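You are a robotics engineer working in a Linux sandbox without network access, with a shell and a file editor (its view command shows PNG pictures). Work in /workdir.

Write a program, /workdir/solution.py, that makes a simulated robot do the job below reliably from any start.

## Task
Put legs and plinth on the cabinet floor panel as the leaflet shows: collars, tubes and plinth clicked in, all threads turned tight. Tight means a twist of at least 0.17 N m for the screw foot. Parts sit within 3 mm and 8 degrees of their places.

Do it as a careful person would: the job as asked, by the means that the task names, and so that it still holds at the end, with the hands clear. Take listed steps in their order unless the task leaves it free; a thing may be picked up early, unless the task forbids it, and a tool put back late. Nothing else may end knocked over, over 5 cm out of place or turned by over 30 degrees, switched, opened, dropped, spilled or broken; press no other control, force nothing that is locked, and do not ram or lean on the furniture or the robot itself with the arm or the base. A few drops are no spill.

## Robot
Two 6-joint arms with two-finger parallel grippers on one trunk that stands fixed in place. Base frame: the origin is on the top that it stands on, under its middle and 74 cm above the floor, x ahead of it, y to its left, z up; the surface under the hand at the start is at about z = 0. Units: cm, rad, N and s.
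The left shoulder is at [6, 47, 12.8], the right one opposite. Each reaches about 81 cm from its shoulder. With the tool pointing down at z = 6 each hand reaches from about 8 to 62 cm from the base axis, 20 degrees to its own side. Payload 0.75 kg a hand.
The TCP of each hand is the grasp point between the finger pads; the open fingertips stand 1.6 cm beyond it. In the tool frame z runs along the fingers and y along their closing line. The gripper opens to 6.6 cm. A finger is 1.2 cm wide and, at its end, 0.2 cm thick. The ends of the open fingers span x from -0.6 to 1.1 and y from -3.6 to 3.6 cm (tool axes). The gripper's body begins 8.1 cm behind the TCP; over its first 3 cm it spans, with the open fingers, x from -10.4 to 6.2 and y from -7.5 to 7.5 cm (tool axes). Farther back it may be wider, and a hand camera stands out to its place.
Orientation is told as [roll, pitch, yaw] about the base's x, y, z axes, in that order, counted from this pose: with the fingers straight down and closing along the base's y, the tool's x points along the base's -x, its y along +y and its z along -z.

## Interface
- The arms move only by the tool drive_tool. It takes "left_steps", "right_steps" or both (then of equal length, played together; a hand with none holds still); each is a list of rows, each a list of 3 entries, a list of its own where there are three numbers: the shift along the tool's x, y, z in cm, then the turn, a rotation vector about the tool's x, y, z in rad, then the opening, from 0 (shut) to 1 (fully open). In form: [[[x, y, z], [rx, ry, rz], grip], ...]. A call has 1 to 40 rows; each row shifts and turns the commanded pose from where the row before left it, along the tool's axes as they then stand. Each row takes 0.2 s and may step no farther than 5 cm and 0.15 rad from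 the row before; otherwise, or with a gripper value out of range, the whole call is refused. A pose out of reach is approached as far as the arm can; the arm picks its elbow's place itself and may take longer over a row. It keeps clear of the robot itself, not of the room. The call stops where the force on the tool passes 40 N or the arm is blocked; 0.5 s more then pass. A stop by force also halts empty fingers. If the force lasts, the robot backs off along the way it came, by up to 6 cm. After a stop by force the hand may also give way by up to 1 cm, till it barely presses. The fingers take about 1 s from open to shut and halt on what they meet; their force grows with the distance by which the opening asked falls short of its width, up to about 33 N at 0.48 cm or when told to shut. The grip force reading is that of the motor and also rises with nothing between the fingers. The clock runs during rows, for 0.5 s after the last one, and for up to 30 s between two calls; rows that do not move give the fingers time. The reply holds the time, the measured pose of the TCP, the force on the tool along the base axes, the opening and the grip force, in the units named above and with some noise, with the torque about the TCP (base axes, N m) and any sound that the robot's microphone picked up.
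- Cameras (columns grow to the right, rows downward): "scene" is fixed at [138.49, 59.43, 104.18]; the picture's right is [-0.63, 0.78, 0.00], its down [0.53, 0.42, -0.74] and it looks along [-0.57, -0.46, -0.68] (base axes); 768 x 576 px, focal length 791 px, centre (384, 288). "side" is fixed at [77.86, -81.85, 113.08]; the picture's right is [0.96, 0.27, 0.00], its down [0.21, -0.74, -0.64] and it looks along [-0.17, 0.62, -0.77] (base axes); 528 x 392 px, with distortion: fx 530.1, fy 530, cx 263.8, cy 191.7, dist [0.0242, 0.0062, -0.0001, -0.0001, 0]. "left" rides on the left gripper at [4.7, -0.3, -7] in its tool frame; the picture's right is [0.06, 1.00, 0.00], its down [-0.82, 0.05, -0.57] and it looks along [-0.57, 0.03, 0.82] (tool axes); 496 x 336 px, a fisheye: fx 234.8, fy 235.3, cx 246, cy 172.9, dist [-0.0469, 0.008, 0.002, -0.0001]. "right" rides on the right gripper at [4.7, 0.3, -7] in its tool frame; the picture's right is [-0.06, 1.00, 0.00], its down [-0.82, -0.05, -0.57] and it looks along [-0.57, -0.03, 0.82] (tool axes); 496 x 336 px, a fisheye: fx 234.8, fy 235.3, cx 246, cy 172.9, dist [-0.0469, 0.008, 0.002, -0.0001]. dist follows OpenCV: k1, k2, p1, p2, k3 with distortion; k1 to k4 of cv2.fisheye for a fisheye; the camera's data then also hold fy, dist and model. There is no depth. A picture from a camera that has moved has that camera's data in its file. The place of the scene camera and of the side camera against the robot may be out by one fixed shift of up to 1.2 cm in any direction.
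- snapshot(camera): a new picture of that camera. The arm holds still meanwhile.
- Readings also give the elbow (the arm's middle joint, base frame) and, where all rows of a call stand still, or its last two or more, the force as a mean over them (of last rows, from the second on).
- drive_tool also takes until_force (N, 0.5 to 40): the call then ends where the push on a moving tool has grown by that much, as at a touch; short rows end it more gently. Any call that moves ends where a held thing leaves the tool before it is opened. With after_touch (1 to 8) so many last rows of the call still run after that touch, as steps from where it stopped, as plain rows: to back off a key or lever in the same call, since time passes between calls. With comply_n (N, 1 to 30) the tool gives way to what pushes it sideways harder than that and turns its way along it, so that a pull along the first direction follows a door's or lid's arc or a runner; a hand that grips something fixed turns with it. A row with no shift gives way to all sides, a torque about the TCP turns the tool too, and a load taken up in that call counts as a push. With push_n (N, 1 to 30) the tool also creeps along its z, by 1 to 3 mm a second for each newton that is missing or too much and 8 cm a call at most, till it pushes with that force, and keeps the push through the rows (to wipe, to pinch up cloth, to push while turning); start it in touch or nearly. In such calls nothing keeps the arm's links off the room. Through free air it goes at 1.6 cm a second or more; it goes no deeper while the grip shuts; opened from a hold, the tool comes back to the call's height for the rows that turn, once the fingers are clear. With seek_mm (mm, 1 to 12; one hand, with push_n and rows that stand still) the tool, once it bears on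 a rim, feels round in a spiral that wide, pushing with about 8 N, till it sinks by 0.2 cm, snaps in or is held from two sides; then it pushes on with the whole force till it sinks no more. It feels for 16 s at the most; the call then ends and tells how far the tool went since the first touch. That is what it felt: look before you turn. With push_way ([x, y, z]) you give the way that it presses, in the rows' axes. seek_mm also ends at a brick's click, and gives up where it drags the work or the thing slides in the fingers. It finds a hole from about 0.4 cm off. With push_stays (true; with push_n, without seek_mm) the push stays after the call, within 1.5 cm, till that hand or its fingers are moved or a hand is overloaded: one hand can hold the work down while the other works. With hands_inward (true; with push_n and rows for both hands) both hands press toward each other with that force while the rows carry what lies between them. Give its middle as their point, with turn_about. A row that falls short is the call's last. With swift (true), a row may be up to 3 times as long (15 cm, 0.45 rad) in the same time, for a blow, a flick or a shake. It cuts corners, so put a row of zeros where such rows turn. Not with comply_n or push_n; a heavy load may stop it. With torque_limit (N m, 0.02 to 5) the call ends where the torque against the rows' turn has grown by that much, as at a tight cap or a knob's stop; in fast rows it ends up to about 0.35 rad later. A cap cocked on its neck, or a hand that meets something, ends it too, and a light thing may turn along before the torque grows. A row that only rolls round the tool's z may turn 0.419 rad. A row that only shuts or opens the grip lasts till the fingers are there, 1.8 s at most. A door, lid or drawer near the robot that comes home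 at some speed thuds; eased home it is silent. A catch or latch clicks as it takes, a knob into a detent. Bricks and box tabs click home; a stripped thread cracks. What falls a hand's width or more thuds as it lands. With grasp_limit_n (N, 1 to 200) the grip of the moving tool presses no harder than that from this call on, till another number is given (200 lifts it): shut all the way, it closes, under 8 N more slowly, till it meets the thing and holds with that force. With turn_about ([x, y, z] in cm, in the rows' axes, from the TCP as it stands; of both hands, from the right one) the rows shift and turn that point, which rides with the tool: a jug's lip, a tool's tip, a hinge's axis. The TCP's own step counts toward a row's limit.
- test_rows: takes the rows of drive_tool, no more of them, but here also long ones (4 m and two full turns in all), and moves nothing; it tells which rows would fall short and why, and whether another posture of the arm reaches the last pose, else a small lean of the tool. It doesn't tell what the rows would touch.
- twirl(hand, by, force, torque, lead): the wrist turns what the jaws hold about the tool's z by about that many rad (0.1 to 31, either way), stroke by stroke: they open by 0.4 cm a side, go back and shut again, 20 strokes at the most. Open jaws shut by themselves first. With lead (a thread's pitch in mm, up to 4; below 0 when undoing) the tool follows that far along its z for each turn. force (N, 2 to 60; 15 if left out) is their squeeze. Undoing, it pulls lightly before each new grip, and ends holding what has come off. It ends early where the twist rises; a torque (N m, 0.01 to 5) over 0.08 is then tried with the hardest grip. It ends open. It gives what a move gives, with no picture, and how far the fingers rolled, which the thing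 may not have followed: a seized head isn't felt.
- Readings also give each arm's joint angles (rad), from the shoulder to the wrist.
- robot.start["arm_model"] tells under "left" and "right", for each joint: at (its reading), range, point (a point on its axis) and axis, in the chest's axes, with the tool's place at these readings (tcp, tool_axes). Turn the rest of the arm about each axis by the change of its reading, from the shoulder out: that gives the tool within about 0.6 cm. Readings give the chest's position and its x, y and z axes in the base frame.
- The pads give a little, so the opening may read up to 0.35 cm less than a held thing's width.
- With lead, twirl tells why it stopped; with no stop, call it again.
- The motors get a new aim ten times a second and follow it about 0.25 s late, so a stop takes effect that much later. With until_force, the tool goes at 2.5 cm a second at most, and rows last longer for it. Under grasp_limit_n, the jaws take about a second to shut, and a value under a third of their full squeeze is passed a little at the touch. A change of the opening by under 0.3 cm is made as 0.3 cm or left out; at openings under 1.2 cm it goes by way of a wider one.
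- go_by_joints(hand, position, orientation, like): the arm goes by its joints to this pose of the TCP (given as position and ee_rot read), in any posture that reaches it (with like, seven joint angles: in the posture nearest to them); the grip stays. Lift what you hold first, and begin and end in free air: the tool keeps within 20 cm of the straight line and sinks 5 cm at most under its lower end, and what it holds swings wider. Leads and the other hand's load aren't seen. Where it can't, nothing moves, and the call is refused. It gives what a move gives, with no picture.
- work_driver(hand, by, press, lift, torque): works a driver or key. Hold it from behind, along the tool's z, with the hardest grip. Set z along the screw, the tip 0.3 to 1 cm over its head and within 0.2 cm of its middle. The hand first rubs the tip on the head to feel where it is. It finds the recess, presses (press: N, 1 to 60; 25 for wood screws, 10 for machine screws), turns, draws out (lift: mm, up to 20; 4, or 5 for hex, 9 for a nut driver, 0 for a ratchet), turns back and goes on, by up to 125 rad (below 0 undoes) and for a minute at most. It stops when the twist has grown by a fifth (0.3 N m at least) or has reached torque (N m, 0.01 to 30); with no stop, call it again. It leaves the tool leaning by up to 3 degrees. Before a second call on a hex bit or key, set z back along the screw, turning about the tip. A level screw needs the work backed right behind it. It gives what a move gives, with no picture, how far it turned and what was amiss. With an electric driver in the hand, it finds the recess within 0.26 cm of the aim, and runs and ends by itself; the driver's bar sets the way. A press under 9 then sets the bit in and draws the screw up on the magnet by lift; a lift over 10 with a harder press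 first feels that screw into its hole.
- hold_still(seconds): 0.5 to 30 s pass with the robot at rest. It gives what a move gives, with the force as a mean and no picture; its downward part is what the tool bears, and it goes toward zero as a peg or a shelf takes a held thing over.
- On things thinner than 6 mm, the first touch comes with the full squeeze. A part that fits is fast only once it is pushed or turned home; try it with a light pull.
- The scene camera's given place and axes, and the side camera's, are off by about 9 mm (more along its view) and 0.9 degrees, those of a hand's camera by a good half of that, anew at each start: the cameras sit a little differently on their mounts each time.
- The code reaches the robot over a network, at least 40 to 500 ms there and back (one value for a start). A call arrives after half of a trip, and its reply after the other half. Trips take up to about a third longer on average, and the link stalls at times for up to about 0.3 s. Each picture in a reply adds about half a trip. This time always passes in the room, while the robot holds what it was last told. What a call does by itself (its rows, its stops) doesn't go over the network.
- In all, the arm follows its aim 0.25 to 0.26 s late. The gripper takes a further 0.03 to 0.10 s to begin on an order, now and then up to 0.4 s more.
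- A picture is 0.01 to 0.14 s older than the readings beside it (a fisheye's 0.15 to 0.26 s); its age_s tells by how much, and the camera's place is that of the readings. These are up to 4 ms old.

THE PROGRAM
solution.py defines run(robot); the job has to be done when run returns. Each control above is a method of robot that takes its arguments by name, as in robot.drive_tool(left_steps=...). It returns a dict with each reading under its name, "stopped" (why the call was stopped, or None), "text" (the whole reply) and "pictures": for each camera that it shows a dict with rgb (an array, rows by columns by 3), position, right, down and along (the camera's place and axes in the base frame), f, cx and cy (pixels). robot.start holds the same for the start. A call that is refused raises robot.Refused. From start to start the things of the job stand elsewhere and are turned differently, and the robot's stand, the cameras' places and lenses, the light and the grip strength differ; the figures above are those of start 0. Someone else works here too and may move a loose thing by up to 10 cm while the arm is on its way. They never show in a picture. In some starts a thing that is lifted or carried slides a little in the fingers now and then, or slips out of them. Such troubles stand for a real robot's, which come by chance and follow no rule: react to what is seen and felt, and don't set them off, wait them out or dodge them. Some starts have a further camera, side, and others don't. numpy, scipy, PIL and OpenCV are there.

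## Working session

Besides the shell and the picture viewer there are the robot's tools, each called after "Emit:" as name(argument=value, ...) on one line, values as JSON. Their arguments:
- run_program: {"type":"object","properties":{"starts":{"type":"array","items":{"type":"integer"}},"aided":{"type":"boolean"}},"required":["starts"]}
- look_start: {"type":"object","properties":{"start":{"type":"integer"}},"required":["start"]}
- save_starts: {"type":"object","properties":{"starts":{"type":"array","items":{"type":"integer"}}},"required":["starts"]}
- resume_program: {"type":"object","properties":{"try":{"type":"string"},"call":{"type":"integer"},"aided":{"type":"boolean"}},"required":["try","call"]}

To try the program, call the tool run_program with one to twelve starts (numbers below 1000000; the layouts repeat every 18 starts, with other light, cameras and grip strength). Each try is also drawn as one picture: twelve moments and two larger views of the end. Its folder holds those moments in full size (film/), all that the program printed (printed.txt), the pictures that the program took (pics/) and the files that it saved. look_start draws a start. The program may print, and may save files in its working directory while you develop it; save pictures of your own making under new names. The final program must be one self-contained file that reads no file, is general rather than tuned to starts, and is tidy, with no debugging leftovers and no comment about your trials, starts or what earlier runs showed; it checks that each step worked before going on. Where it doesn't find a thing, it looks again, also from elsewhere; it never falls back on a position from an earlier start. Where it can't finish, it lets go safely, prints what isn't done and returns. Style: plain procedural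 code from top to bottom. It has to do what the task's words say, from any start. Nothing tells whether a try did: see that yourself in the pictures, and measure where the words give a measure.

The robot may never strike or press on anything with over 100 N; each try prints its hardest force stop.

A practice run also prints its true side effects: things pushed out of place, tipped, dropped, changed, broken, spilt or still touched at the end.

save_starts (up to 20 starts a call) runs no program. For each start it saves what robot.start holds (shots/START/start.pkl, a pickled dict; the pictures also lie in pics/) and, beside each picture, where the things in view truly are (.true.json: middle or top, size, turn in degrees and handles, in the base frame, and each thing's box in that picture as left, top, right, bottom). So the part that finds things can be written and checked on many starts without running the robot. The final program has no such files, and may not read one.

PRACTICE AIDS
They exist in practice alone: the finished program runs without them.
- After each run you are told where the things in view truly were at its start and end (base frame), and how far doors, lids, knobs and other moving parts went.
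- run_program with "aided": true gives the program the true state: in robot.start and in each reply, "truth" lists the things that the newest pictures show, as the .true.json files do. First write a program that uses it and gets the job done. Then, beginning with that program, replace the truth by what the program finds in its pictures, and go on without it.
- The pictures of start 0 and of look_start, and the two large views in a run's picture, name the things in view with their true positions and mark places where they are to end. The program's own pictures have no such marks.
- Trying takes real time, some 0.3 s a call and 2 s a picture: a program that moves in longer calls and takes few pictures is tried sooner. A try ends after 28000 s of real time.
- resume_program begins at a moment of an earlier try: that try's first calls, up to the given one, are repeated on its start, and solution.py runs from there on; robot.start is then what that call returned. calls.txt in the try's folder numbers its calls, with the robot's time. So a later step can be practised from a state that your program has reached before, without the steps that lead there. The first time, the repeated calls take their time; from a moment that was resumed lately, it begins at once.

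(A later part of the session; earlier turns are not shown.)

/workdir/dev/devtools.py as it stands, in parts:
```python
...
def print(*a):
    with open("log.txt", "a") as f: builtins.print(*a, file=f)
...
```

Emit:
run_program(starts=[14409,14416,14400,14402,14404,14406,14408,14410,14412,14413,14415,14417])

```text
start 14409: the program ran to its end; ended at 2573 s after 952 calls; force stops 4, the hardest at 40 N; side effects: none; picture: runs/050_start14409/film.png
truly, at the start (base frame, cm): plinth clip middle [63.5, 31.7, 1.7], turned 90.0 degrees; plinth clip middle [63.5, 40.7, 1.7], turned 90.0 degrees; leg collar middle [66.7, -20.5, 2.6], turned 90.0 degrees; leg tube middle [66.7, -29.5, 5.0], turned 90.0 degrees; screw foot middle [52.5, 31.7, 3.0], turned 90.0 degrees; leg collar middle [58.9, -29.5, 2.6], turned 90.0 degrees; leg tube middle [58.9, -20.5, 5.0], turned 90.0 degrees; screw foot middle [43.8, 31.7, 3.0], turned 90.0 degrees; leg collar middle [51.1, -20.5, 2.6], turned 90.0 degrees; leg tube middle [51.1, -29.5, 5.0], turned 90.0 degrees; screw foot middle [52.5, 40.7, 3.0], turned 90.0 degrees; leg collar middle [43.3, -29.5, 2.6], turned 90.0 degrees; leg tube middle [43.3, -20.5, 5.0], turned 90.0 degrees; screw foot middle [43.8, 40.7, 3.0], turned 90.0 degrees; plinth middle [42.9, 5.5, 5.5], turned 90.0 degrees; leg leaflet middle [18.9, 2.9, 13.3], turned 94.0 degrees
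truly, at the end (base frame, cm): plinth clip middle [53.7, -8.1, 5.9], turned 87.0 degrees; plinth clip middle [54.6, 18.8, 5.9], turned 86.0 degrees; leg collar middle [55.7, 18.8, 3.4], turned 163.0 degrees; leg tube middle [65.2, 18.4, 7.2], turned 165.0 degrees; screw foot middle [55.7, 18.8, 10.6], turned 33.0 degrees; leg collar middle [64.1, -8.5, 3.4], turned 128.0 degrees; leg tube middle [64.1, -8.5, 7.2], turned 79.0 degrees; screw foot middle [65.2, 18.4, 10.6], turned 83.0 degrees; leg collar middle [54.6, -8.2, 3.4], turned 95.0 degrees; leg tube middle [54.6, -8.2, 7.2], turned 105.0 degrees; screw foot middle [54.6, -8.2, 10.6], turned 45.0 degrees; leg collar middle [65.2, 18.4, 3.4], turned 118.0 degrees; leg tube middle [55.7, 18.8, 7.2], turned 118.0 degrees; screw foot middle [64.1, -8.5, 10.6], turned 113.0 degrees; plinth middle [50.5, 5.5, 7.3], turned 88.0 degrees; grey kit board middle [55.1, 5.5, 1.6], turned 90.0 degrees
The collar 4 has clicked in.
The collar 3 has clicked in.
The collar 2 has clicked in.
The collar 1 has clicked in.
The tube 4 has clicked in.
The tube 2 has clicked in.
The tube 3 has clicked in.
The tube 1 has clicked in.
The clip 1 is on its tube.
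The clip 3 is on its tube.
The foot 2 is down and tight, at a twist of 0.30 N m or more.
The foot 1 is down and tight, at a twist of 0.33 N m or more.
The foot 4 is down and tight, at a twist of 0.49 N m or more.
The foot 3 is down and tight, at a twist of 0.31 N m or more.
The plinth has clicked in.
Legs and plinth are fitted.

start 14416: the program ran to its end; ended at 2199 s after 922 calls; force stops 0; side effects: none; picture: runs/050_start14416/film.png
truly, at the start (base frame, cm): plinth clip middle [63.5, 31.7, 1.7], turned 90.0 degrees; plinth clip middle [63.5, 40.7, 1.7], turned 90.0 degrees; leg collar middle [66.7, -20.5, 2.6], turned 90.0 degrees; leg tube middle [66.7, -29.5, 5.0], turned 90.0 degrees; screw foot middle [52.5, 31.7, 3.0], turned 90.0 degrees; leg collar middle [58.9, -29.5, 2.6], turned 90.0 degrees; leg tube middle [58.9, -20.5, 5.0], turned 90.0 degrees; screw foot middle [43.8, 31.7, 3.0], turned 90.0 degrees; leg collar middle [51.1, -20.5, 2.6], turned 90.0 degrees; leg tube middle [51.1, -29.5, 5.0], turned 90.0 degrees; screw foot middle [52.5, 40.7, 3.0], turned 90.0 degrees; leg collar middle [43.3, -29.5, 2.6], turned 90.0 degrees; leg tube middle [43.3, -20.5, 5.0], turned 90.0 degrees; screw foot middle [43.8, 40.7, 3.0], turned 90.0 degrees; plinth middle [42.9, 5.5, 5.5], turned 90.0 degrees; leg leaflet middle [19.7, 2.4, 13.3], turned 95.0 degrees
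truly, at the end (base frame, cm): plinth clip middle [54.5, -8.1, 5.9], turned 90.0 degrees; plinth clip middle [54.3, 18.8, 5.9], turned 89.0 degrees; leg collar middle [55.3, 18.8, 3.4], turned 173.0 degrees; leg tube middle [64.8, 18.9, 7.2], turned 159.0 degrees; screw foot middle [55.3, 18.8, 10.6], turned 17.0 degrees; leg collar middle [65.0, -8.1, 3.4], turned 137.0 degrees; leg tube middle [65.0, -8.1, 7.2], turned 111.0 degrees; screw foot middle [64.8, 18.9, 10.6], turned 57.0 degrees; leg collar middle [55.5, -8.2, 3.4], turned 98.0 degrees; leg tube middle [55.3, 18.8, 7.2], turned 120.0 degrees; screw foot middle [55.5, -8.2, 10.6], turned 37.0 degrees; leg collar middle [64.8, 18.9, 3.4], turned 124.0 degrees; leg tube middle [55.5, -8.2, 7.2], turned 93.0 degrees; screw foot middle [65.0, -8.1, 10.6], turned 113.0 degrees; plinth middle [50.8, 5.3, 7.3], turned 91.0 degrees; grey kit board middle [55.1, 5.5, 1.6], turned 90.0 degrees
The collar 4 has clicked in.
The collar 3 has clicked in.
The collar 2 has clicked in.
The collar 1 has clicked in.
The tube 4 has clicked in.
The tube 2 has clicked in.
The tube 3 has clicked in.
The tube 1 has clicked in.
The clip 1 is on its tube.
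Setback: a clip is not where it was seen.
The clip 3 is on its tube.
The foot 2 is down and tight, at a twist of 0.29 N m or more.
The foot 1 is down and tight, at a twist of 0.27 N m or more.
The foot 4 is down and tight, at a twist of 0.26 N m or more.
The foot 3 is down and tight, at a twist of 0.52 N m or more.
The plinth has clicked in.
Legs and plinth are fitted.

start 14400: the program ran to its end; ended at 2380 s after 1040 calls; force stops 0; side effects: none; picture: runs/050_start14400/film.png
truly, at the start (base frame, cm): plinth clip middle [63.5, 31.7, 1.7], turned 90.0 degrees; plinth clip middle [63.5, 40.7, 1.7], turned 90.0 degrees; leg collar middle [66.7, -20.5, 2.6], turned 90.0 degrees; leg tube middle [66.7, -29.5, 5.0], turned 90.0 degrees; screw foot middle [52.5, 31.7, 3.0], turned 90.0 degrees; leg collar middle [58.9, -29.5, 2.6], turned 90.0 degrees; leg tube middle [58.9, -20.5, 5.0], turned 90.0 degrees; screw foot middle [43.8, 31.7, 3.0], turned 90.0 degrees; leg collar middle [51.1, -20.5, 2.6], turned 90.0 degrees; leg tube middle [51.1, -29.5, 5.0], turned 90.0 degrees; screw foot middle [52.5, 40.7, 3.0], turned 90.0 degrees; leg collar middle [43.3, -29.5, 2.6], turned 90.0 degrees; leg tube middle [43.3, -20.5, 5.0], turned 90.0 degrees; screw foot middle [43.8, 40.7, 3.0], turned 90.0 degrees; plinth middle [42.9, 5.5, 5.5], turned 90.0 degrees; leg leaflet middle [20.3, 3.0, 13.3], turned 78.0 degrees
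truly, at the end (base frame, cm): plinth clip middle [53.7, -8.3, 5.9], turned 89.0 degrees; plinth clip middle [53.9, 18.7, 5.9], turned 88.0 degrees; leg collar middle [54.9, 18.6, 3.4], turned 142.0 degrees; leg tube middle [64.4, 18.5, 7.2], turned 166.0 degrees; screw foot middle [54.9, 18.6, 10.6], turned 6.0 degrees; leg collar middle [64.1, -8.5, 3.4], turned 128.0 degrees; leg tube middle [64.1, -8.5, 7.2], turned 83.0 degrees; screw foot middle [64.4, 18.5, 10.6], turned 79.0 degrees; leg collar middle [54.6, -8.4, 3.4], turned 97.0 degrees; leg tube middle [54.6, -8.4, 7.2], turned 104.0 degrees; screw foot middle [54.6, -8.4, 10.6], turned 42.0 degrees; leg collar middle [64.4, 18.5, 3.4], turned 112.0 degrees; leg tube middle [54.9, 18.6, 7.2], turned 160.0 degrees; screw foot middle [64.1, -8.5, 10.6], turned 89.0 degrees; plinth middle [50.2, 5.2, 7.3], turned 90.0 degrees; grey kit board middle [55.0, 5.5, 1.6], turned 90.0 degrees
The collar 4 has clicked in.
The collar 3 has clicked in.
The collar 2 has clicked in.
The collar 1 has clicked in.
The tube 4 has clicked in.
The tube 2 has clicked in.
The tube 3 has clicked in.
The tube 1 has clicked in.
The clip 1 is on its tube.
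Setback: a clip is not where it was seen.
The clip 3 is on its tube.
The foot 2 is down and tight, at a twist of 0.33 N m or more.
The foot 1 is down and tight, at a twist of 0.46 N m or more.
The foot 4 is down and tight, at a twist of 0.24 N m or more.
The foot 3 is down and tight, at a twist of 0.25 N m or more.
The plinth has clicked in.
Legs and plinth are fitted.

start 14402: the program ran to its end; ended at 2102 s after 906 calls; force stops 0; side effects: none; picture: runs/050_start14402/film.png
truly, at the start (base frame, cm): plinth clip middle [63.5, 31.7, 1.7], turned 90.0 degrees; plinth clip middle [63.5, 40.7, 1.7], turned 90.0 degrees; leg collar middle [66.7, -20.5, 2.6], turned 90.0 degrees; leg tube middle [66.7, -29.5, 5.0], turned 90.0 degrees; screw foot middle [52.5, 31.7, 3.0], turned 90.0 degrees; leg collar middle [58.9, -29.5, 2.6], turned 90.0 degrees; leg tube middle [58.9, -20.5, 5.0], turned 90.0 degrees; screw foot middle [43.8, 31.7, 3.0], turned 90.0 degrees; leg collar middle [51.1, -20.5, 2.6], turned 90.0 degrees; leg tube middle [51.1, -29.5, 5.0], turned 90.0 degrees; screw foot middle [52.5, 40.7, 3.0], turned 90.0 degrees; leg collar middle [43.3, -29.5, 2.6], turned 90.0 degrees; leg tube middle [43.3, -20.5, 5.0], turned 90.0 degrees; screw foot middle [43.8, 40.7, 3.0], turned 90.0 degrees; plinth middle [42.9, 5.5, 5.5], turned 90.0 degrees; leg leaflet middle [17.2, 2.1, 13.3], turned 88.0 degrees
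truly, at the end (base frame, cm): plinth clip middle [53.8, -8.6, 5.9], turned 90.0 degrees; plinth clip middle [54.9, 18.3, 5.9], turned 88.0 degrees; leg collar middle [55.9, 18.3, 3.4], turned 155.0 degrees; leg tube middle [65.4, 17.9, 7.2], turned 163.0 degrees; screw foot middle [55.9, 18.3, 10.6], turned 5.0 degrees; leg collar middle [64.2, -9.1, 3.4], turned 126.0 degrees; leg tube middle [64.2, -9.1, 7.2], turned 79.0 degrees; screw foot middle [65.4, 17.9, 10.6], turned 84.0 degrees; leg collar middle [54.7, -8.7, 3.4], turned 95.0 degrees; leg tube middle [54.7, -8.7, 7.2], turned 103.0 degrees; screw foot middle [54.7, -8.7, 10.6], turned 57.0 degrees; leg collar middle [65.4, 17.9, 3.4], turned 125.0 degrees; leg tube middle [55.9, 18.3, 7.2], turned 155.0 degrees; screw foot middle [64.2, -9.1, 10.6], turned 79.0 degrees; plinth middle [50.7, 5.0, 7.3], turned 88.0 degrees; grey kit board middle [55.1, 5.5, 1.6], turned 90.0 degrees
The collar 4 has clicked in.
The collar 3 has clicked in.
The collar 2 has clicked in.
The collar 1 has clicked in.
The tube 4 has clicked in.
The tube 2 has clicked in.
The tube 3 has clicked in.
The tube 1 has clicked in.
The clip 1 is on its tube.
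The clip 3 is on its tube.
The foot 2 is down and tight, at a twist of 0.25 N m or more.
The foot 1 is down and tight, at a twist of 0.38 N m or more.
The foot 4 is down and tight, at a twist of 0.44 N m or more.
The foot 3 is down and tight, at a twist of 0.31 N m or more.
The plinth has clicked in.
Legs and plinth are fitted.

start 14404: the program ran to its end; ended at 2222 s after 1005 calls; force stops 0; side effects: none; picture: runs/050_start14404/film.png
truly, at the start (base frame, cm): plinth clip middle [63.5, 31.7, 1.7], turned 90.0 degrees; plinth clip middle [63.5, 40.7, 1.7], turned 90.0 degrees; leg collar middle [66.7, -20.5, 2.6], turned 90.0 degrees; leg tube middle [66.7, -29.5, 5.0], turned 90.0 degrees; screw foot middle [52.5, 31.7, 3.0], turned 90.0 degrees; leg collar middle [58.9, -29.5, 2.6], turned 90.0 degrees; leg tube middle [58.9, -20.5, 5.0], turned 90.0 degrees; screw foot middle [43.8, 31.7, 3.0], turned 90.0 degrees; leg collar middle [51.1, -20.5, 2.6], turned 90.0 degrees; leg tube middle [51.1, -29.5, 5.0], turned 90.0 degrees; screw foot middle [52.5, 40.7, 3.0], turned 90.0 degrees; leg collar middle [43.3, -29.5, 2.6], turned 90.0 degrees; leg tube middle [43.3, -20.5, 5.0], turned 90.0 degrees; screw foot middle [43.8, 40.7, 3.0], turned 90.0 degrees; plinth middle [42.9, 5.5, 5.5], turned 90.0 degrees; leg leaflet middle [18.5, 4.0, 13.3], turned 98.0 degrees
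truly, at the end (base frame, cm): plinth clip middle [54.0, -8.2, 5.9], turned 86.0 degrees; plinth clip middle [55.0, 18.9, 5.9], turned 87.0 degrees; leg collar middle [55.9, 18.8, 3.4], turned 163.0 degrees; leg tube middle [65.4, 18.4, 7.2], turned 164.0 degrees; screw foot middle [55.9, 18.8, 10.6], turned 47.0 degrees; leg collar middle [64.4, -8.5, 3.4], turned 126.0 degrees; leg tube middle [64.4, -8.5, 7.2], turned 80.0 degrees; screw foot middle [65.4, 18.4, 10.6], turned 89.0 degrees; leg collar middle [54.9, -8.2, 3.4], turned 95.0 degrees; leg tube middle [54.9, -8.2, 7.2], turned 104.0 degrees; screw foot middle [54.9, -8.2, 10.6], turned -7.0 degrees; leg collar middle [65.4, 18.4, 3.4], turned 111.0 degrees; leg tube middle [55.9, 18.8, 7.2], turned 156.0 degrees; screw foot middle [64.4, -8.5, 10.6], turned 88.0 degrees; plinth middle [50.8, 5.5, 7.3], turned 88.0 degrees; grey kit board middle [55.1, 5.5, 1.6], turned 90.0 degrees
The collar 4 has clicked in.
The collar 3 has clicked in.
The collar 2 has clicked in.
The collar 1 has clicked in.
The tube 4 has clicked in.
The tube 2 has clicked in.
The tube 3 has clicked in.
The tube 1 has clicked in.
Setback: a clip is not where it was seen.
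The clip 1 is on its tube.
Setback: a clip has caught on its seat and shifted in the fingers.
The clip 3 is on its tube.
The foot 2 is down and tight, at a twist of 0.29 N m or more.
The foot 1 is down and tight, at a twist of 0.32 N m or more.
The foot 4 is down and tight, at a twist of 0.33 N m or more.
The foot 3 is down and tight, at a twist of 0.29 N m or more.
The plinth has clicked in.
Legs and plinth are fitted.

start 14406: the program ran to its end; ended at 2267 s after 920 calls; force stops 0; side effects: none; picture: runs/050_start14406/film.png
truly, at the start (base frame, cm): plinth clip middle [63.5, 31.7, 1.7], turned 90.0 degrees; plinth clip middle [63.5, 40.7, 1.7], turned 90.0 degrees; leg collar middle [66.7, -20.5, 2.6], turned 90.0 degrees; leg tube middle [66.7, -29.5, 5.0], turned 90.0 degrees; screw foot middle [52.5, 31.7, 3.0], turned 90.0 degrees; leg collar middle [58.9, -29.5, 2.6], turned 90.0 degrees; leg tube middle [58.9, -20.5, 5.0], turned 90.0 degrees; screw foot middle [43.8, 31.7, 3.0], turned 90.0 degrees; leg collar middle [51.1, -20.5, 2.6], turned 90.0 degrees; leg tube middle [51.1, -29.5, 5.0], turned 90.0 degrees; screw foot middle [52.5, 40.7, 3.0], turned 90.0 degrees; leg collar middle [43.3, -29.5, 2.6], turned 90.0 degrees; leg tube middle [43.3, -20.5, 5.0], turned 90.0 degrees; screw foot middle [43.8, 40.7, 3.0], turned 90.0 degrees; plinth middle [42.9, 5.5, 5.5], turned 90.0 degrees; leg leaflet middle [17.9, 5.1, 13.3], turned 88.0 degrees
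truly, at the end (base frame, cm): plinth clip middle [54.1, 18.9, 5.9], turned 89.0 degrees; plinth clip middle [54.1, -8.0, 5.9], turned 89.0 degrees; leg collar middle [55.1, 18.9, 3.4], turned 143.0 degrees; leg tube middle [64.6, 18.9, 7.2], turned 165.0 degrees; screw foot middle [55.1, 18.9, 10.6], turned 23.0 degrees; leg collar middle [64.5, -8.1, 3.4], turned 66.0 degrees; leg tube middle [64.5, -8.1, 7.2], turned 118.0 degrees; screw foot middle [64.6, 18.9, 10.6], turned 80.0 degrees; leg collar middle [55.0, -8.1, 3.4], turned 96.0 degrees; leg tube middle [55.0, -8.1, 7.2], turned 104.0 degrees; screw foot middle [55.0, -8.1, 10.6], turned -7.0 degrees; leg collar middle [64.6, 18.9, 3.4], turned 112.0 degrees; leg tube middle [55.1, 18.9, 7.2], turned 113.0 degrees; screw foot middle [64.5, -8.1, 10.6], turned 50.0 degrees; plinth middle [50.5, 5.4, 7.3], turned 90.0 degrees; grey kit board middle [55.0, 5.5, 1.6], turned 90.0 degrees
The collar 4 has clicked in.
The collar 3 has clicked in.
Setback: a collar is not where it was seen.
The collar 2 has clicked in.
The collar 1 has clicked in.
The tube 4 has clicked in.
The tube 2 has clicked in.
The tube 3 has clicked in.
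The tube 1 has clicked in.
The clip 1 is on its tube.
The clip 3 is on its tube.
The foot 2 is down and tight, at a twist of 0.33 N m or more.
The foot 1 is down and tight, at a twist of 0.55 N m or more.
The foot 4 is down and tight, at a twist of 0.28 N m or more.
The foot 3 is down and tight, at a twist of 0.39 N m or more.
The plinth has clicked in.
Legs and plinth are fitted.

start 14408: the program ran to its end; ended at 2367 s after 1026 calls; force stops 2, the hardest at 40 N; side effects: none; picture: runs/050_start14408/film.png
truly, at the start (base frame, cm): plinth clip middle [63.5, 31.7, 1.7], turned 90.0 degrees; plinth clip middle [63.5, 40.7, 1.7], turned 90.0 degrees; leg collar middle [66.7, -20.5, 2.6], turned 90.0 degrees; leg tube middle [66.7, -29.5, 5.0], turned 90.0 degrees; screw foot middle [52.5, 31.7, 3.0], turned 90.0 degrees; leg collar middle [58.9, -29.5, 2.6], turned 90.0 degrees; leg tube middle [58.9, -20.5, 5.0], turned 90.0 degrees; screw foot middle [43.8, 31.7, 3.0], turned 90.0 degrees; leg collar middle [51.1, -20.5, 2.6], turned 90.0 degrees; leg tube middle [51.1, -29.5, 5.0], turned 90.0 degrees; screw foot middle [52.5, 40.7, 3.0], turned 90.0 degrees; leg collar middle [43.3, -29.5, 2.6], turned 90.0 degrees; leg tube middle [43.3, -20.5, 5.0], turned 90.0 degrees; screw foot middle [43.8, 40.7, 3.0], turned 90.0 degrees; plinth middle [42.9, 5.5, 5.5], turned 90.0 degrees; leg leaflet middle [21.0, 6.8, 13.3], turned 97.0 degrees
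truly, at the end (base frame, cm): plinth clip middle [54.1, -8.2, 5.9], turned 89.0 degrees; plinth clip middle [54.6, 18.8, 5.9], turned 87.0 degrees; leg collar middle [55.6, 18.7, 3.4], turned 156.0 degrees; leg tube middle [65.1, 18.5, 7.2], turned 164.0 degrees; screw foot middle [55.6, 18.7, 10.6], turned 73.0 degrees; leg collar middle [64.5, -8.5, 3.4], turned 128.0 degrees; leg tube middle [64.5, -8.5, 7.2], turned 74.0 degrees; screw foot middle [65.1, 18.5, 10.6], turned 126.0 degrees; leg collar middle [55.0, -8.3, 3.4], turned 96.0 degrees; leg tube middle [55.0, -8.3, 7.2], turned 102.0 degrees; screw foot middle [55.0, -8.3, 10.6], turned -108.0 degrees; leg collar middle [65.1, 18.5, 3.4], turned 131.0 degrees; leg tube middle [55.6, 18.7, 7.2], turned 157.0 degrees; screw foot middle [64.5, -8.5, 10.6], turned 49.0 degrees; plinth middle [50.7, 5.3, 7.3], turned 89.0 degrees; leg leaflet middle [21.0, 6.8, 13.3], turned 97.0 degrees
The collar 4 has clicked in.
The collar 3 has clicked in.
The collar 2 has clicked in.
The collar 1 has clicked in.
The tube 4 has clicked in.
The tube 2 has clicked in.
The tube 3 has clicked in.
The tube 1 has clicked in.
The clip 1 is on its tube.
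The clip 3 is on its tube.
The foot 2 is down and tight, at a twist of 0.36 N m or more.
The foot 1 is down and tight, at a twist of 0.30 N m or more.
The foot 4 is down and tight, at a twist of 0.24 N m or more.
The foot 3 is down and tight, at a twist of 0.29 N m or more.
The plinth has clicked in.
Legs and plinth are fitted.

start 14410: the program ran to its end; ended at 2222 s after 960 calls; force stops 0; side effects: none; picture: runs/050_start14410/film.png
truly, at the start (base frame, cm): plinth clip middle [63.5, 31.7, 1.7], turned 90.0 degrees; plinth clip middle [63.5, 40.7, 1.7], turned 90.0 degrees; leg collar middle [66.7, -20.5, 2.6], turned 90.0 degrees; leg tube middle [66.7, -29.5, 5.0], turned 90.0 degrees; screw foot middle [52.5, 31.7, 3.0], turned 90.0 degrees; leg collar middle [58.9, -29.5, 2.6], turned 90.0 degrees; leg tube middle [58.9, -20.5, 5.0], turned 90.0 degrees; screw foot middle [43.8, 31.7, 3.0], turned 90.0 degrees; leg collar middle [51.1, -20.5, 2.6], turned 90.0 degrees; leg tube middle [51.1, -29.5, 5.0], turned 90.0 degrees; screw foot middle [52.5, 40.7, 3.0], turned 90.0 degrees; leg collar middle [43.3, -29.5, 2.6], turned 90.0 degrees; leg tube middle [43.3, -20.5, 5.0], turned 90.0 degrees; screw foot middle [43.8, 40.7, 3.0], turned 90.0 degrees; plinth middle [42.9, 5.5, 5.5], turned 90.0 degrees; leg leaflet middle [22.3, 6.9, 13.3], turned 86.0 degrees
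truly, at the end (base frame, cm): plinth clip middle [53.7, -8.3, 5.9], turned 89.0 degrees; plinth clip middle [54.9, 18.7, 5.9], turned 88.0 degrees; leg collar middle [55.8, 18.7, 3.4], turned 136.0 degrees; leg tube middle [65.3, 18.3, 7.2], turned 165.0 degrees; screw foot middle [55.8, 18.7, 10.6], turned 78.0 degrees; leg collar middle [64.2, -8.7, 3.4], turned 125.0 degrees; leg tube middle [64.2, -8.7, 7.2], turned 133.0 degrees; screw foot middle [65.3, 18.3, 10.6], turned 98.0 degrees; leg collar middle [54.7, -8.3, 3.4], turned 95.0 degrees; leg tube middle [54.7, -8.3, 7.2], turned 93.0 degrees; screw foot middle [54.7, -8.3, 10.6], turned 104.0 degrees; leg collar middle [65.3, 18.3, 3.4], turned 111.0 degrees; leg tube middle [55.8, 18.7, 7.2], turned 158.0 degrees; screw foot middle [64.2, -8.7, 10.6], turned 46.0 degrees; plinth middle [50.6, 5.4, 7.3], turned 88.0 degrees; leg leaflet middle [22.3, 6.9, 13.3], turned 86.0 degrees
The collar 4 has clicked in.
Setback: the left hand has no proper hold of a collar.
The collar 3 has clicked in.
The collar 2 has clicked in.
The collar 1 has clicked in.
The tube 4 has clicked in.
The tube 2 has clicked in.
The tube 3 has clicked in.
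The tube 1 has clicked in.
Setback: a clip is not where it was seen.
The clip 1 is on its tube.
The clip 3 is on its tube.
The foot 2 is down and tight, at a twist of 0.23 N m or more.
The foot 1 is down and tight, at a twist of 0.46 N m or more.
The foot 4 is down and tight, at a twist of 0.30 N m or more.
The foot 3 is down and tight, at a twist of 0.39 N m or more.
The plinth has clicked in.
Legs and plinth are fitted.

start 14412: the program ran to its end; ended at 1992 s after 863 calls; force stops 0; side effects: none; picture: runs/050_start14412/film.png
truly, at the start (base frame, cm): plinth clip middle [63.5, 31.7, 1.7], turned 90.0 degrees; plinth clip middle [63.5, 40.7, 1.7], turned 90.0 degrees; leg collar middle [66.7, -20.5, 2.6], turned 90.0 degrees; leg tube middle [66.7, -29.5, 5.0], turned 90.0 degrees; screw foot middle [52.5, 31.7, 3.0], turned 90.0 degrees; leg collar middle [58.9, -29.5, 2.6], turned 90.0 degrees; leg tube middle [58.9, -20.5, 5.0], turned 90.0 degrees; screw foot middle [43.8, 31.7, 3.0], turned 90.0 degrees; leg collar middle [51.1, -20.5, 2.6], turned 90.0 degrees; leg tube middle [51.1, -29.5, 5.0], turned 90.0 degrees; screw foot middle [52.5, 40.7, 3.0], turned 90.0 degrees; leg collar middle [43.3, -29.5, 2.6], turned 90.0 degrees; leg tube middle [43.3, -20.5, 5.0], turned 90.0 degrees; screw foot middle [43.8, 40.7, 3.0], turned 90.0 degrees; plinth middle [42.9, 5.5, 5.5], turned 90.0 degrees; leg leaflet middle [22.9, 2.3, 13.3], turned 89.0 degrees
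truly, at the end (base frame, cm): plinth clip middle [54.2, -8.3, 5.9], turned 89.0 degrees; plinth clip middle [54.8, 18.7, 5.9], turned 90.0 degrees; leg collar middle [55.8, 18.7, 3.4], turned 171.0 degrees; leg tube middle [65.3, 18.5, 7.2], turned 164.0 degrees; screw foot middle [55.8, 18.7, 10.6], turned 49.0 degrees; leg collar middle [64.6, -8.5, 3.4], turned 127.0 degrees; leg tube middle [64.6, -8.5, 7.2], turned 114.0 degrees; screw foot middle [65.3, 18.5, 10.6], turned 102.0 degrees; leg collar middle [55.1, -8.3, 3.4], turned 96.0 degrees; leg tube middle [55.1, -8.3, 7.2], turned 105.0 degrees; screw foot middle [55.1, -8.3, 10.6], turned 16.0 degrees; leg collar middle [65.3, 18.5, 3.4], turned 119.0 degrees; leg tube middle [55.8, 18.7, 7.2], turned 135.0 degrees; screw foot middle [64.6, -8.5, 10.6], turned -6.0 degrees; plinth middle [50.8, 5.3, 7.3], turned 89.0 degrees; grey kit board middle [55.1, 5.5, 1.6], turned 90.0 degrees
The collar 4 has clicked in.
The collar 3 has clicked in.
The collar 2 has clicked in.
The collar 1 has clicked in.
The tube 4 has clicked in.
The tube 2 has clicked in.
The tube 3 has clicked in.
The tube 1 has clicked in.
The clip 1 is on its tube.
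The clip 3 is on its tube.
The foot 2 is down and tight, at a twist of 0.28 N m or more.
The foot 1 is down and tight, at a twist of 0.47 N m or more.
The foot 4 is down and tight, at a twist of 0.48 N m or more.
The foot 3 is down and tight, at a twist of 0.40 N m or more.
The plinth has clicked in.
Legs and plinth are fitted.

start 14413: the program ran to its end; ended at 2052 s after 920 calls; force stops 1, the hardest at 40 N; side effects: none; picture: runs/050_start14413/film.png
truly, at the start (base frame, cm): plinth clip middle [63.5, 31.7, 1.7], turned 90.0 degrees; plinth clip middle [63.5, 40.7, 1.7], turned 90.0 degrees; leg collar middle [66.7, -20.5, 2.6], turned 90.0 degrees; leg tube middle [66.7, -29.5, 5.0], turned 90.0 degrees; screw foot middle [52.5, 31.7, 3.0], turned 90.0 degrees; leg collar middle [58.9, -29.5, 2.6], turned 90.0 degrees; leg tube middle [58.9, -20.5, 5.0], turned 90.0 degrees; screw foot middle [43.8, 31.7, 3.0], turned 90.0 degrees; leg collar middle [51.1, -20.5, 2.6], turned 90.0 degrees; leg tube middle [51.1, -29.5, 5.0], turned 90.0 degrees; screw foot middle [52.5, 40.7, 3.0], turned 90.0 degrees; leg collar middle [43.3, -29.5, 2.6], turned 90.0 degrees; leg tube middle [43.3, -20.5, 5.0], turned 90.0 degrees; screw foot middle [43.8, 40.7, 3.0], turned 90.0 degrees; plinth middle [42.9, 5.5, 5.5], turned 90.0 degrees; leg leaflet middle [16.3, 4.0, 13.3], turned 91.0 degrees
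truly, at the end (base frame, cm): plinth clip middle [54.4, 19.4, 5.9], turned 87.0 degrees; plinth clip middle [53.9, -7.6, 5.9], turned 88.0 degrees; leg collar middle [55.4, 19.3, 3.4], turned 177.0 degrees; leg tube middle [64.9, 19.2, 7.2], turned 157.0 degrees; screw foot middle [55.4, 19.3, 10.6], turned 59.0 degrees; leg collar middle [64.4, -7.8, 3.4], turned 128.0 degrees; leg tube middle [64.4, -7.8, 7.2], turned 116.0 degrees; screw foot middle [64.9, 19.2, 10.6], turned 82.0 degrees; leg collar middle [54.9, -7.7, 3.4], turned 96.0 degrees; leg tube middle [54.9, -7.7, 7.2], turned 104.0 degrees; screw foot middle [54.9, -7.7, 10.6], turned 53.0 degrees; leg collar middle [64.9, 19.2, 3.4], turned 124.0 degrees; leg tube middle [55.4, 19.3, 7.2], turned 158.0 degrees; screw foot middle [64.4, -7.8, 10.6], turned 114.0 degrees; plinth middle [50.6, 5.9, 7.3], turned 89.0 degrees; grey kit board middle [55.1, 5.5, 1.6], turned 90.0 degrees
The collar 4 has clicked in.
The collar 3 has clicked in.
The collar 2 has clicked in.
The collar 1 has clicked in.
The tube 4 has clicked in.
The tube 2 has clicked in.
The tube 3 has clicked in.
The tube 1 has clicked in.
The clip 1 is on its tube.
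The clip 3 is on its tube.
The foot 2 is down and tight, at a twist of 0.29 N m or more.
The foot 1 is down and tight, at a twist of 0.24 N m or more.
The foot 4 is down and tight, at a twist of 0.50 N m or more.
The foot 3 is down and tight, at a twist of 0.39 N m or more.
The plinth has clicked in.
Legs and plinth are fitted.

start 14415: the program ran to its end; ended at 2104 s after 931 calls; force stops 0; side effects: none; picture: runs/050_start14415/film.png
truly, at the start (base frame, cm): plinth clip middle [63.5, 31.7, 1.7], turned 90.0 degrees; plinth clip middle [63.5, 40.7, 1.7], turned 90.0 degrees; leg collar middle [66.7, -20.5, 2.6], turned 90.0 degrees; leg tube middle [66.7, -29.5, 5.0], turned 90.0 degrees; screw foot middle [52.5, 31.7, 3.0], turned 90.0 degrees; leg collar middle [58.9, -29.5, 2.6], turned 90.0 degrees; leg tube middle [58.9, -20.5, 5.0], turned 90.0 degrees; screw foot middle [43.8, 31.7, 3.0], turned 90.0 degrees; leg collar middle [51.1, -20.5, 2.6], turned 90.0 degrees; leg tube middle [51.1, -29.5, 5.0], turned 90.0 degrees; screw foot middle [52.5, 40.7, 3.0], turned 90.0 degrees; leg collar middle [43.3, -29.5, 2.6], turned 90.0 degrees; leg tube middle [43.3, -20.5, 5.0], turned 90.0 degrees; screw foot middle [43.8, 40.7, 3.0], turned 90.0 degrees; plinth middle [42.9, 5.5, 5.5], turned 90.0 degrees; leg leaflet middle [20.5, 8.5, 13.3], turned 82.0 degrees
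truly, at the end (base frame, cm): plinth clip middle [51.9, -8.4, 5.9], turned 84.0 degrees; plinth clip middle [54.6, 18.4, 5.9], turned 82.0 degrees; leg collar middle [55.6, 18.3, 3.4], turned 127.0 degrees; leg tube middle [65.1, 17.3, 7.2], turned 160.0 degrees; screw foot middle [55.6, 18.3, 10.6], turned 76.0 degrees; leg collar middle [62.3, -9.5, 3.4], turned 122.0 degrees; leg tube middle [62.3, -9.5, 7.2], turned 76.0 degrees; screw foot middle [65.1, 17.3, 10.6], turned 122.0 degrees; leg collar middle [52.8, -8.5, 3.4], turned 92.0 degrees; leg tube middle [52.8, -8.5, 7.2], turned 99.0 degrees; screw foot middle [52.8, -8.5, 10.6], turned -18.0 degrees; leg collar middle [65.1, 17.3, 3.4], turned 114.0 degrees; leg tube middle [55.6, 18.3, 7.2], turned 153.0 degrees; screw foot middle [62.3, -9.5, 10.6], turned 69.0 degrees; plinth middle [49.7, 5.4, 7.3], turned 85.0 degrees; leg leaflet middle [20.5, 8.5, 13.3], turned 82.0 degrees
The collar 4 has clicked in.
The collar 3 has clicked in.
The collar 2 has clicked in.
The collar 1 has clicked in.
The tube 4 has clicked in.
The tube 2 has clicked in.
The tube 3 has clicked in.
The tube 1 has clicked in.
The clip 1 is on its tube.
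The clip 3 is on its tube.
The foot 2 is down and tight, at a twist of 0.24 N m or more.
The foot 1 is down and tight, at a twist of 0.38 N m or more.
The foot 4 is down and tight, at a twist of 0.34 N m or more.
The foot 3 is down and tight, at a twist of 0.39 N m or more.
The plinth has clicked in.
Legs and plinth are fitted.

start 14417: the program ran to its end; ended at 2226 s after 1007 calls; force stops 0; side effects: none; picture: runs/050_start14417/film.png
truly, at the start (base frame, cm): plinth clip middle [63.5, 31.7, 1.7], turned 90.0 degrees; plinth clip middle [63.5, 40.7, 1.7], turned 90.0 degrees; leg collar middle [66.7, -20.5, 2.6], turned 90.0 degrees; leg tube middle [66.7, -29.5, 5.0], turned 90.0 degrees; screw foot middle [52.5, 31.7, 3.0], turned 90.0 degrees; leg collar middle [58.9, -29.5, 2.6], turned 90.0 degrees; leg tube middle [58.9, -20.5, 5.0], turned 90.0 degrees; screw foot middle [43.8, 31.7, 3.0], turned 90.0 degrees; leg collar middle [51.1, -20.5, 2.6], turned 90.0 degrees; leg tube middle [51.1, -29.5, 5.0], turned 90.0 degrees; screw foot middle [52.5, 40.7, 3.0], turned 90.0 degrees; leg collar middle [43.3, -29.5, 2.6], turned 90.0 degrees; leg tube middle [43.3, -20.5, 5.0], turned 90.0 degrees; screw foot middle [43.8, 40.7, 3.0], turned 90.0 degrees; plinth middle [42.9, 5.5, 5.5], turned 90.0 degrees; leg leaflet middle [19.8, 4.0, 13.3], turned 96.0 degrees
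truly, at the end (base frame, cm): plinth clip middle [52.7, -8.4, 5.9], turned 87.0 degrees; plinth clip middle [54.0, 18.7, 5.9], turned 87.0 degrees; leg collar middle [55.0, 18.5, 3.4], turned 145.0 degrees; leg tube middle [64.5, 18.1, 7.2], turned 162.0 degrees; screw foot middle [55.0, 18.5, 10.6], turned 21.0 degrees; leg collar middle [63.2, -8.9, 3.4], turned 124.0 degrees; leg tube middle [63.2, -8.9, 7.2], turned 123.0 degrees; screw foot middle [64.5, 18.1, 10.6], turned 119.0 degrees; leg collar middle [53.7, -8.4, 3.4], turned 93.0 degrees; leg tube middle [53.7, -8.4, 7.2], turned 98.0 degrees; screw foot middle [53.7, -8.4, 10.6], turned -7.0 degrees; leg collar middle [64.5, 18.1, 3.4], turned 123.0 degrees; leg tube middle [55.0, 18.5, 7.2], turned 116.0 degrees; screw foot middle [63.2, -8.9, 10.6], turned 70.0 degrees; plinth middle [49.8, 5.3, 7.3], turned 88.0 degrees; grey kit board middle [55.0, 5.5, 1.6], turned 90.0 degrees
The collar 4 has clicked in.
The collar 3 has clicked in.
The collar 2 has clicked in.
The collar 1 has clicked in.
The tube 4 has clicked in.
The tube 2 has clicked in.
The tube 3 has clicked in.
The tube 1 has clicked in.
The clip 1 is on its tube.
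The clip 3 is on its tube.
The foot 2 is down and tight, at a twist of 0.26 N m or more.
The foot 1 is down and tight, at a twist of 0.36 N m or more.
The foot 4 is down and tight, at a twist of 0.47 N m or more.
The foot 3 is down and tight, at a twist of 0.39 N m or more.
The plinth has clicked in.
Legs and plinth are fitted.
```

```bash
cd /workdir && cmp solution.py dev/solution_048.py && echo same && ls -d runs/050_* && grep -nE "open\(|pickle|imwrite|truth|\.save|import " solution.py; grep -nE "#" solution.py | head -60; sed -n 1,30p solution.py
```

```text
same
runs/050_start14400
runs/050_start14402
runs/050_start14404
runs/050_start14406
runs/050_start14408
runs/050_start14409
runs/050_start14410
runs/050_start14412
runs/050_start14413
runs/050_start14415
runs/050_start14416
runs/050_start14417
7:import itertools
9:import numpy as np
10:import cv2
11:from scipy.spatial import ConvexHull
12:from scipy.spatial.transform import Rotation
15:# ---------------------------------------------------------------- poses (cm, rad)
77:# ---------------------------------------------------------------- cameras
129:# ---------------------------------------------------------------- the arms' kinematics
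177:# ---------------------------------------------------------------- shapes of the kit's parts and of the fingers
201:# The panel's frame: origin in the middle of its upper face, -x toward the edge marked for the plinth.
208:# A part's origin is the middle of its underside; the plinth's lies between the tips of its two hooks.
229:# The leaflet stands beyond the board's plinth side; the hands keep out of these steps of room.
384:# ---------------------------------------------------------------- fitting the shapes to a picture
575:# ---------------------------------------------------------------- finding the kit and its loose parts
771:# ---------------------------------------------------------------- knowing where a hand really is
789:# What is unknown of an arm: its joints' offsets, a nudge of its base and a nudge of its tool.
821:    # A part that pops out of its catch has to snap in again before another click counts.
971:# ---------------------------------------------------------------- moving soft joints
1202:# ---------------------------------------------------------------- choosing how to hold a part
1208:# Over the panel's face: where a part's origin meets its seat, and where it ends.
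1215:# What one more carry weighs against an awkward grip.
1394:# ---------------------------------------------------------------- taking and setting down
1396:# Where a part is tried on its seat in turn: away from the shoulder, and across.
1534:# ---------------------------------------------------------------- putting parts in their seats
1536:# The covariance of a clip's pose on its tube.
1706:# ---------------------------------------------------------------- screwing a foot down
1709:# How far a foot is counted to sink for each radian of a stroke: a little less than its thread's pitch gives.
1715:# Where the foot's rim lies between the pads during a stroke, from the usual grip point, in the tool's axes.
1717:# How far at most a stroke draws the panel back toward where it first lay.
1836:# ---------------------------------------------------------------- keeping the clips straight for the plinth
1864:    # Each look adjusts the panel a little; the earlier cameras go with it.
1899:# ---------------------------------------------------------------- the job
1901:# The leaflet's steps; within a step the holes come in the order that leaves the hands most room.
1904:# Rounds of places over a hand's own half of the board, and tilts, to look from.
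"""Fit four legs and the plinth to the cabinet floor panel.

The kit's parts are modelled as simple solids and fitted to the edges in the cameras' pictures. Each picture from a hand
also corrects the model of that arm, whose joints are soft. Collars, tubes and the plinth are pressed till they click,
clips are slid over their tubes, and feet are turned down till they bear the twist that is asked for.
"""
import itertools

import numpy as np
import cv2
from scipy.spatial import ConvexHull
from scipy.spatial.transform import Rotation


# ---------------------------------------------------------------- poses (cm, rad)

UP = np.array([0.0, 0.0, 1.0])
TOOL_DOWN = np.diag([-1.0, 1.0, -1.0])


def unit(v):
    return v / (np.linalg.norm(v, axis=-1, keepdims=True) + 1e-12)


def rot(w):
    return Rotation.from_rotvec(np.asarray(w, float)).as_matrix()


def rotvec(R):
    return Rotation.from_matrix(R).as_rotvec()
```

View /workdir/runs/050_start14415/film.png

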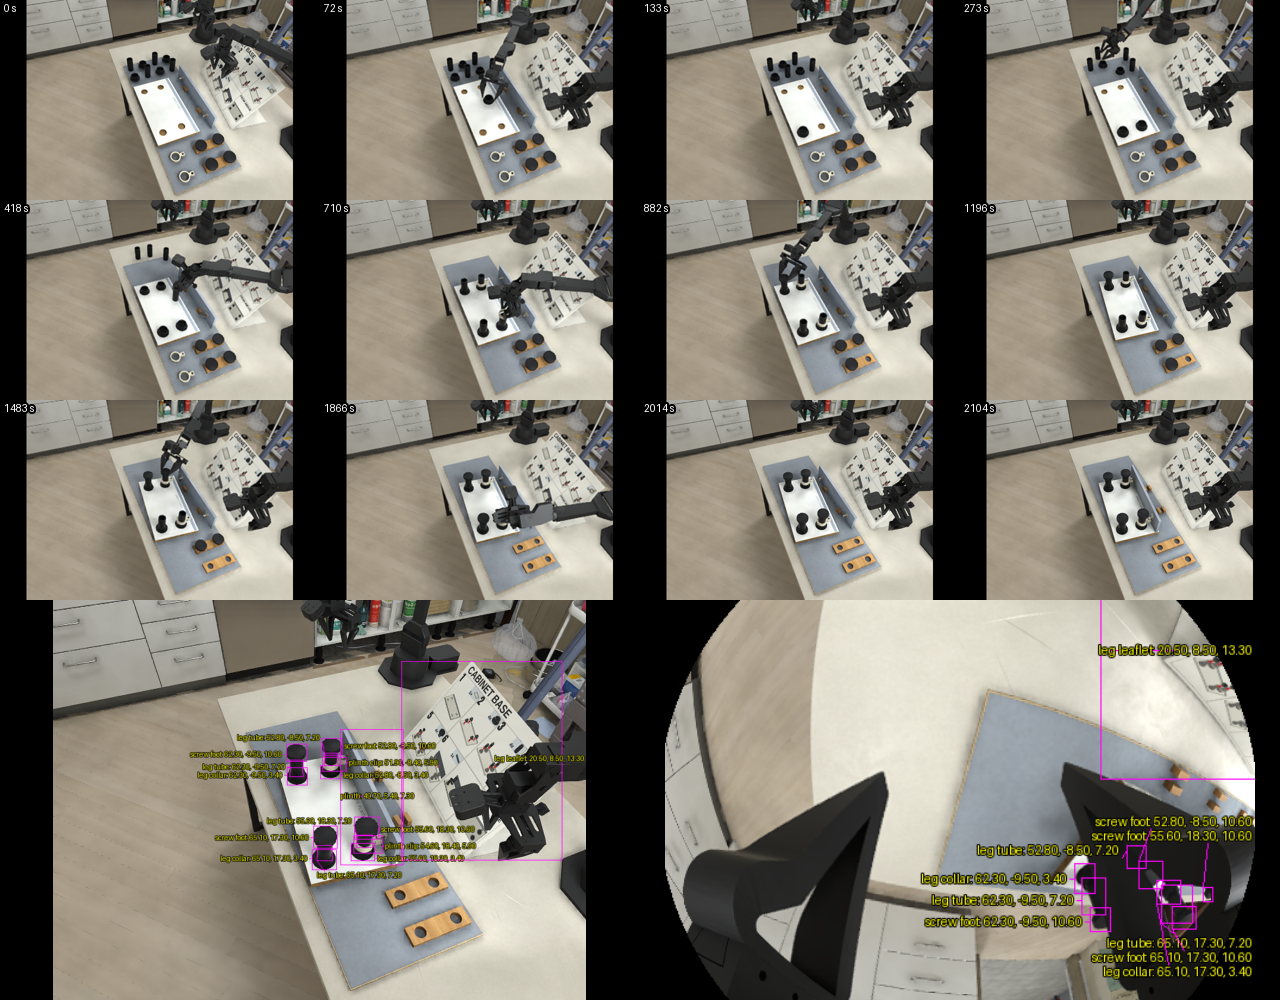

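View /workdir/runs/050_start14409/film.png

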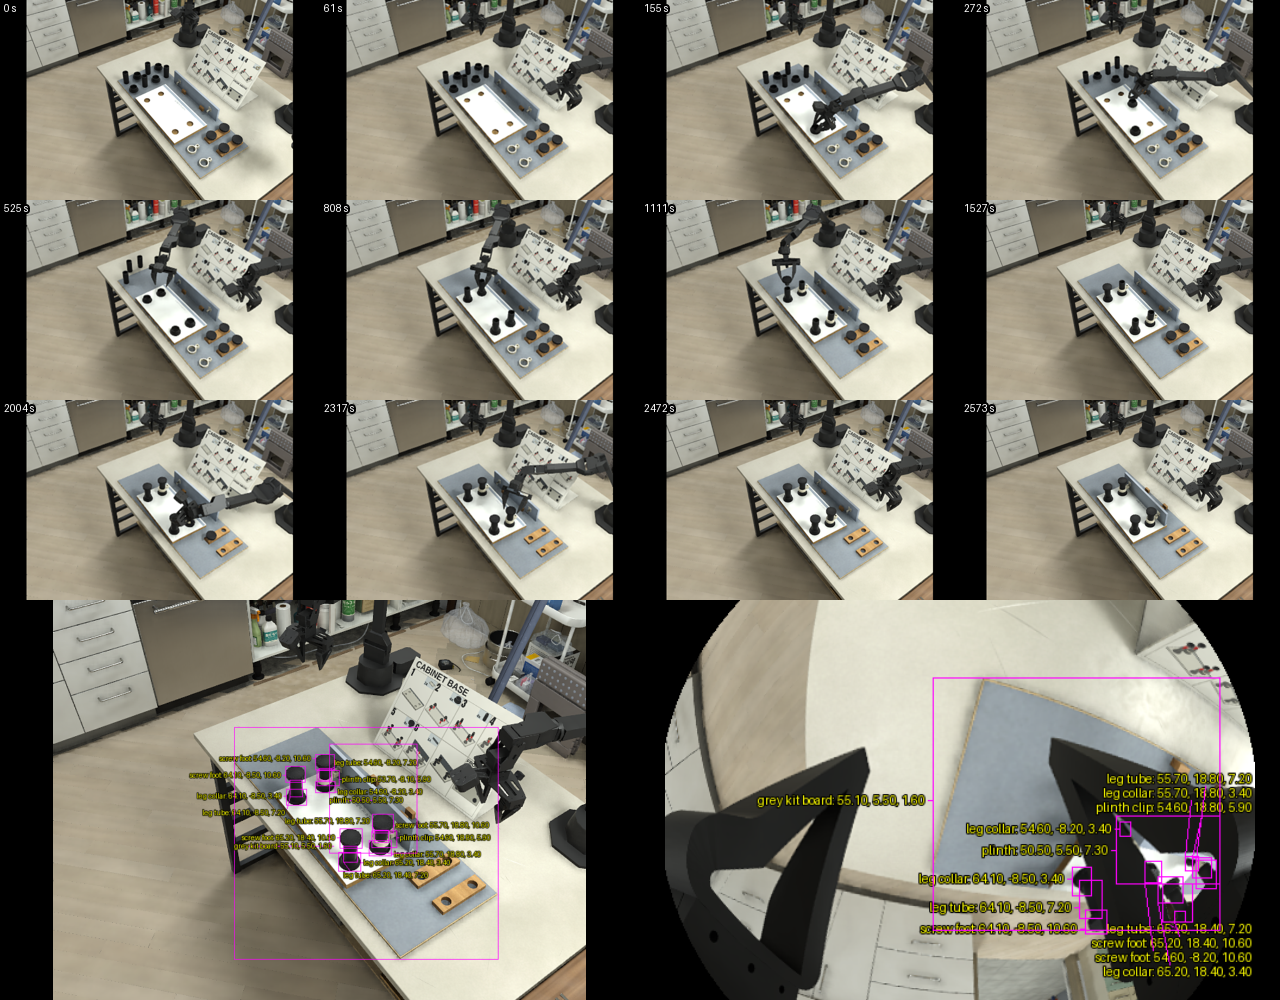

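```bash
cd /workdir && cat > /tmp/m.py <<'E'
import numpy as np
R={14409:((55.7,18.8),(54.6,-8.2),(65.2,18.4),(64.1,-8.5),(50.5,5.5),88,87,86),
14416:((55.3,18.8),(55.5,-8.2),(64.8,18.9),(65.0,-8.1),(50.8,5.3),91,90,89),
14400:((54.9,18.6),(54.6,-8.4),(64.4,18.5),(64.1,-8.5),(50.2,5.2),90,89,88),
14402:((55.9,18.3),(54.7,-8.7),(65.4,17.9),(64.2,-9.1),(50.7,5.0),88,90,88),
14404:((55.9,18.8),(54.9,-8.2),(65.4,18.4),(64.4,-8.5),(50.8,5.5),88,86,87),
14406:((55.1,18.9),(55.0,-8.1),(64.6,18.9),(64.5,-8.1),(50.5,5.4),90,89,89),
14408:((55.6,18.7),(55.0,-8.3),(65.1,18.5),(64.5,-8.5),(50.7,5.3),89,89,87),
14410:((55.8,18.7),(54.7,-8.3),(65.3,18.3),(64.2,-8.7),(50.6,5.4),88,89,88),
14412:((55.8,18.7),(55.1,-8.3),(65.3,18.5),(64.6,-8.5),(50.8,5.3),89,89,90),
14413:((55.4,19.3),(54.9,-7.7),(64.9,19.2),(64.4,-7.8),(50.6,5.9),89,87,88),
14415:((55.6,18.3),(52.8,-8.5),(65.1,17.3),(62.3,-9.5),(49.7,5.4),85,84,82),
14417:((55.0,18.5),(53.7,-8.4),(64.5,18.1),(63.2,-8.9),(49.8,5.3),88,87,87)}
for s,(a,b,c,d,p,t,c1,c2) in R.items():
    a,b,c,d,p=map(np.array,(a,b,c,d,p));u=(a-b)/np.linalg.norm(a-b);n=np.array([-u[1],u[0]]);o=p-(a+b)/2
    ang=np.degrees(np.arctan2(u[1],u[0]))
    print(s,"plinth out %.2f along %.2f dturn %.1f clips %.1f %.1f panel mid"%(o@n,o@u,t-ang,c1-ang,c2-ang),((a+b+c+d)/4).round(1),"turn %.1f"%(ang-90))
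E
python3 /tmp/m.py; ls runs/050_start14409; for s in 14409 14408 14413; do echo == $s; grep -niE "force|stop" runs/050_start$s/calls.txt | grep -viE "until_force" | cut -c1-260 | head -8; done; head -5 runs/050_start14409/calls.txt | cut -c1-250; grep -ilE "thud|left the tool|crack" runs/050_*/calls.txt
```

```text
14409 plinth out 4.65 along 0.01 dturn 0.3 clips -0.7 -1.7 panel mid [59.9  5.1] turn -2.3
14416 plinth out 4.60 along 0.03 dturn 0.6 clips -0.4 -1.4 panel mid [60.2  5.4] turn 0.4
14400 plinth out 4.55 along 0.05 dturn 0.6 clips -0.4 -1.4 panel mid [59.5  5.1] turn -0.6
14402 plinth out 4.60 along -0.00 dturn 0.5 clips 2.5 0.5 panel mid [60.   4.6] turn -2.5
14404 plinth out 4.60 along 0.03 dturn 0.1 clips -1.9 -0.9 panel mid [60.2  5.1] turn -2.1
14406 plinth out 4.55 along -0.02 dturn 0.2 clips -0.8 -0.8 panel mid [59.8  5.4] turn -0.2
14408 plinth out 4.60 along -0.00 dturn 0.3 clips 0.3 -1.7 panel mid [60.   5.1] turn -1.3
14410 plinth out 4.65 along 0.01 dturn 0.3 clips 1.3 0.3 panel mid [60.  5.] turn -2.3
14412 plinth out 4.65 along -0.02 dturn 0.5 clips 0.5 1.5 panel mid [60.2  5.1] turn -1.5
14413 plinth out 4.55 along 0.02 dturn 0.1 clips -1.9 -0.9 panel mid [59.9  5.8] turn -1.1
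14415 plinth out 4.53 along 0.03 dturn 1.0 clips -0.0 -2.0 panel mid [59.   4.4] turn -6.0
14417 plinth out 4.56 along 0.03 dturn 0.8 clips -0.2 -0.2 panel mid [59.1  4.8] turn -2.8
calls.txt
film
film.png
pics
printed.txt
solution.py
== 14409
== 14408
== 14413
1 0.3 s snapshot
2 4.0 s snapshot
3 5.2 s snapshot
4 7.0 s go_by_joints
5 9.8 s drive_tool
```

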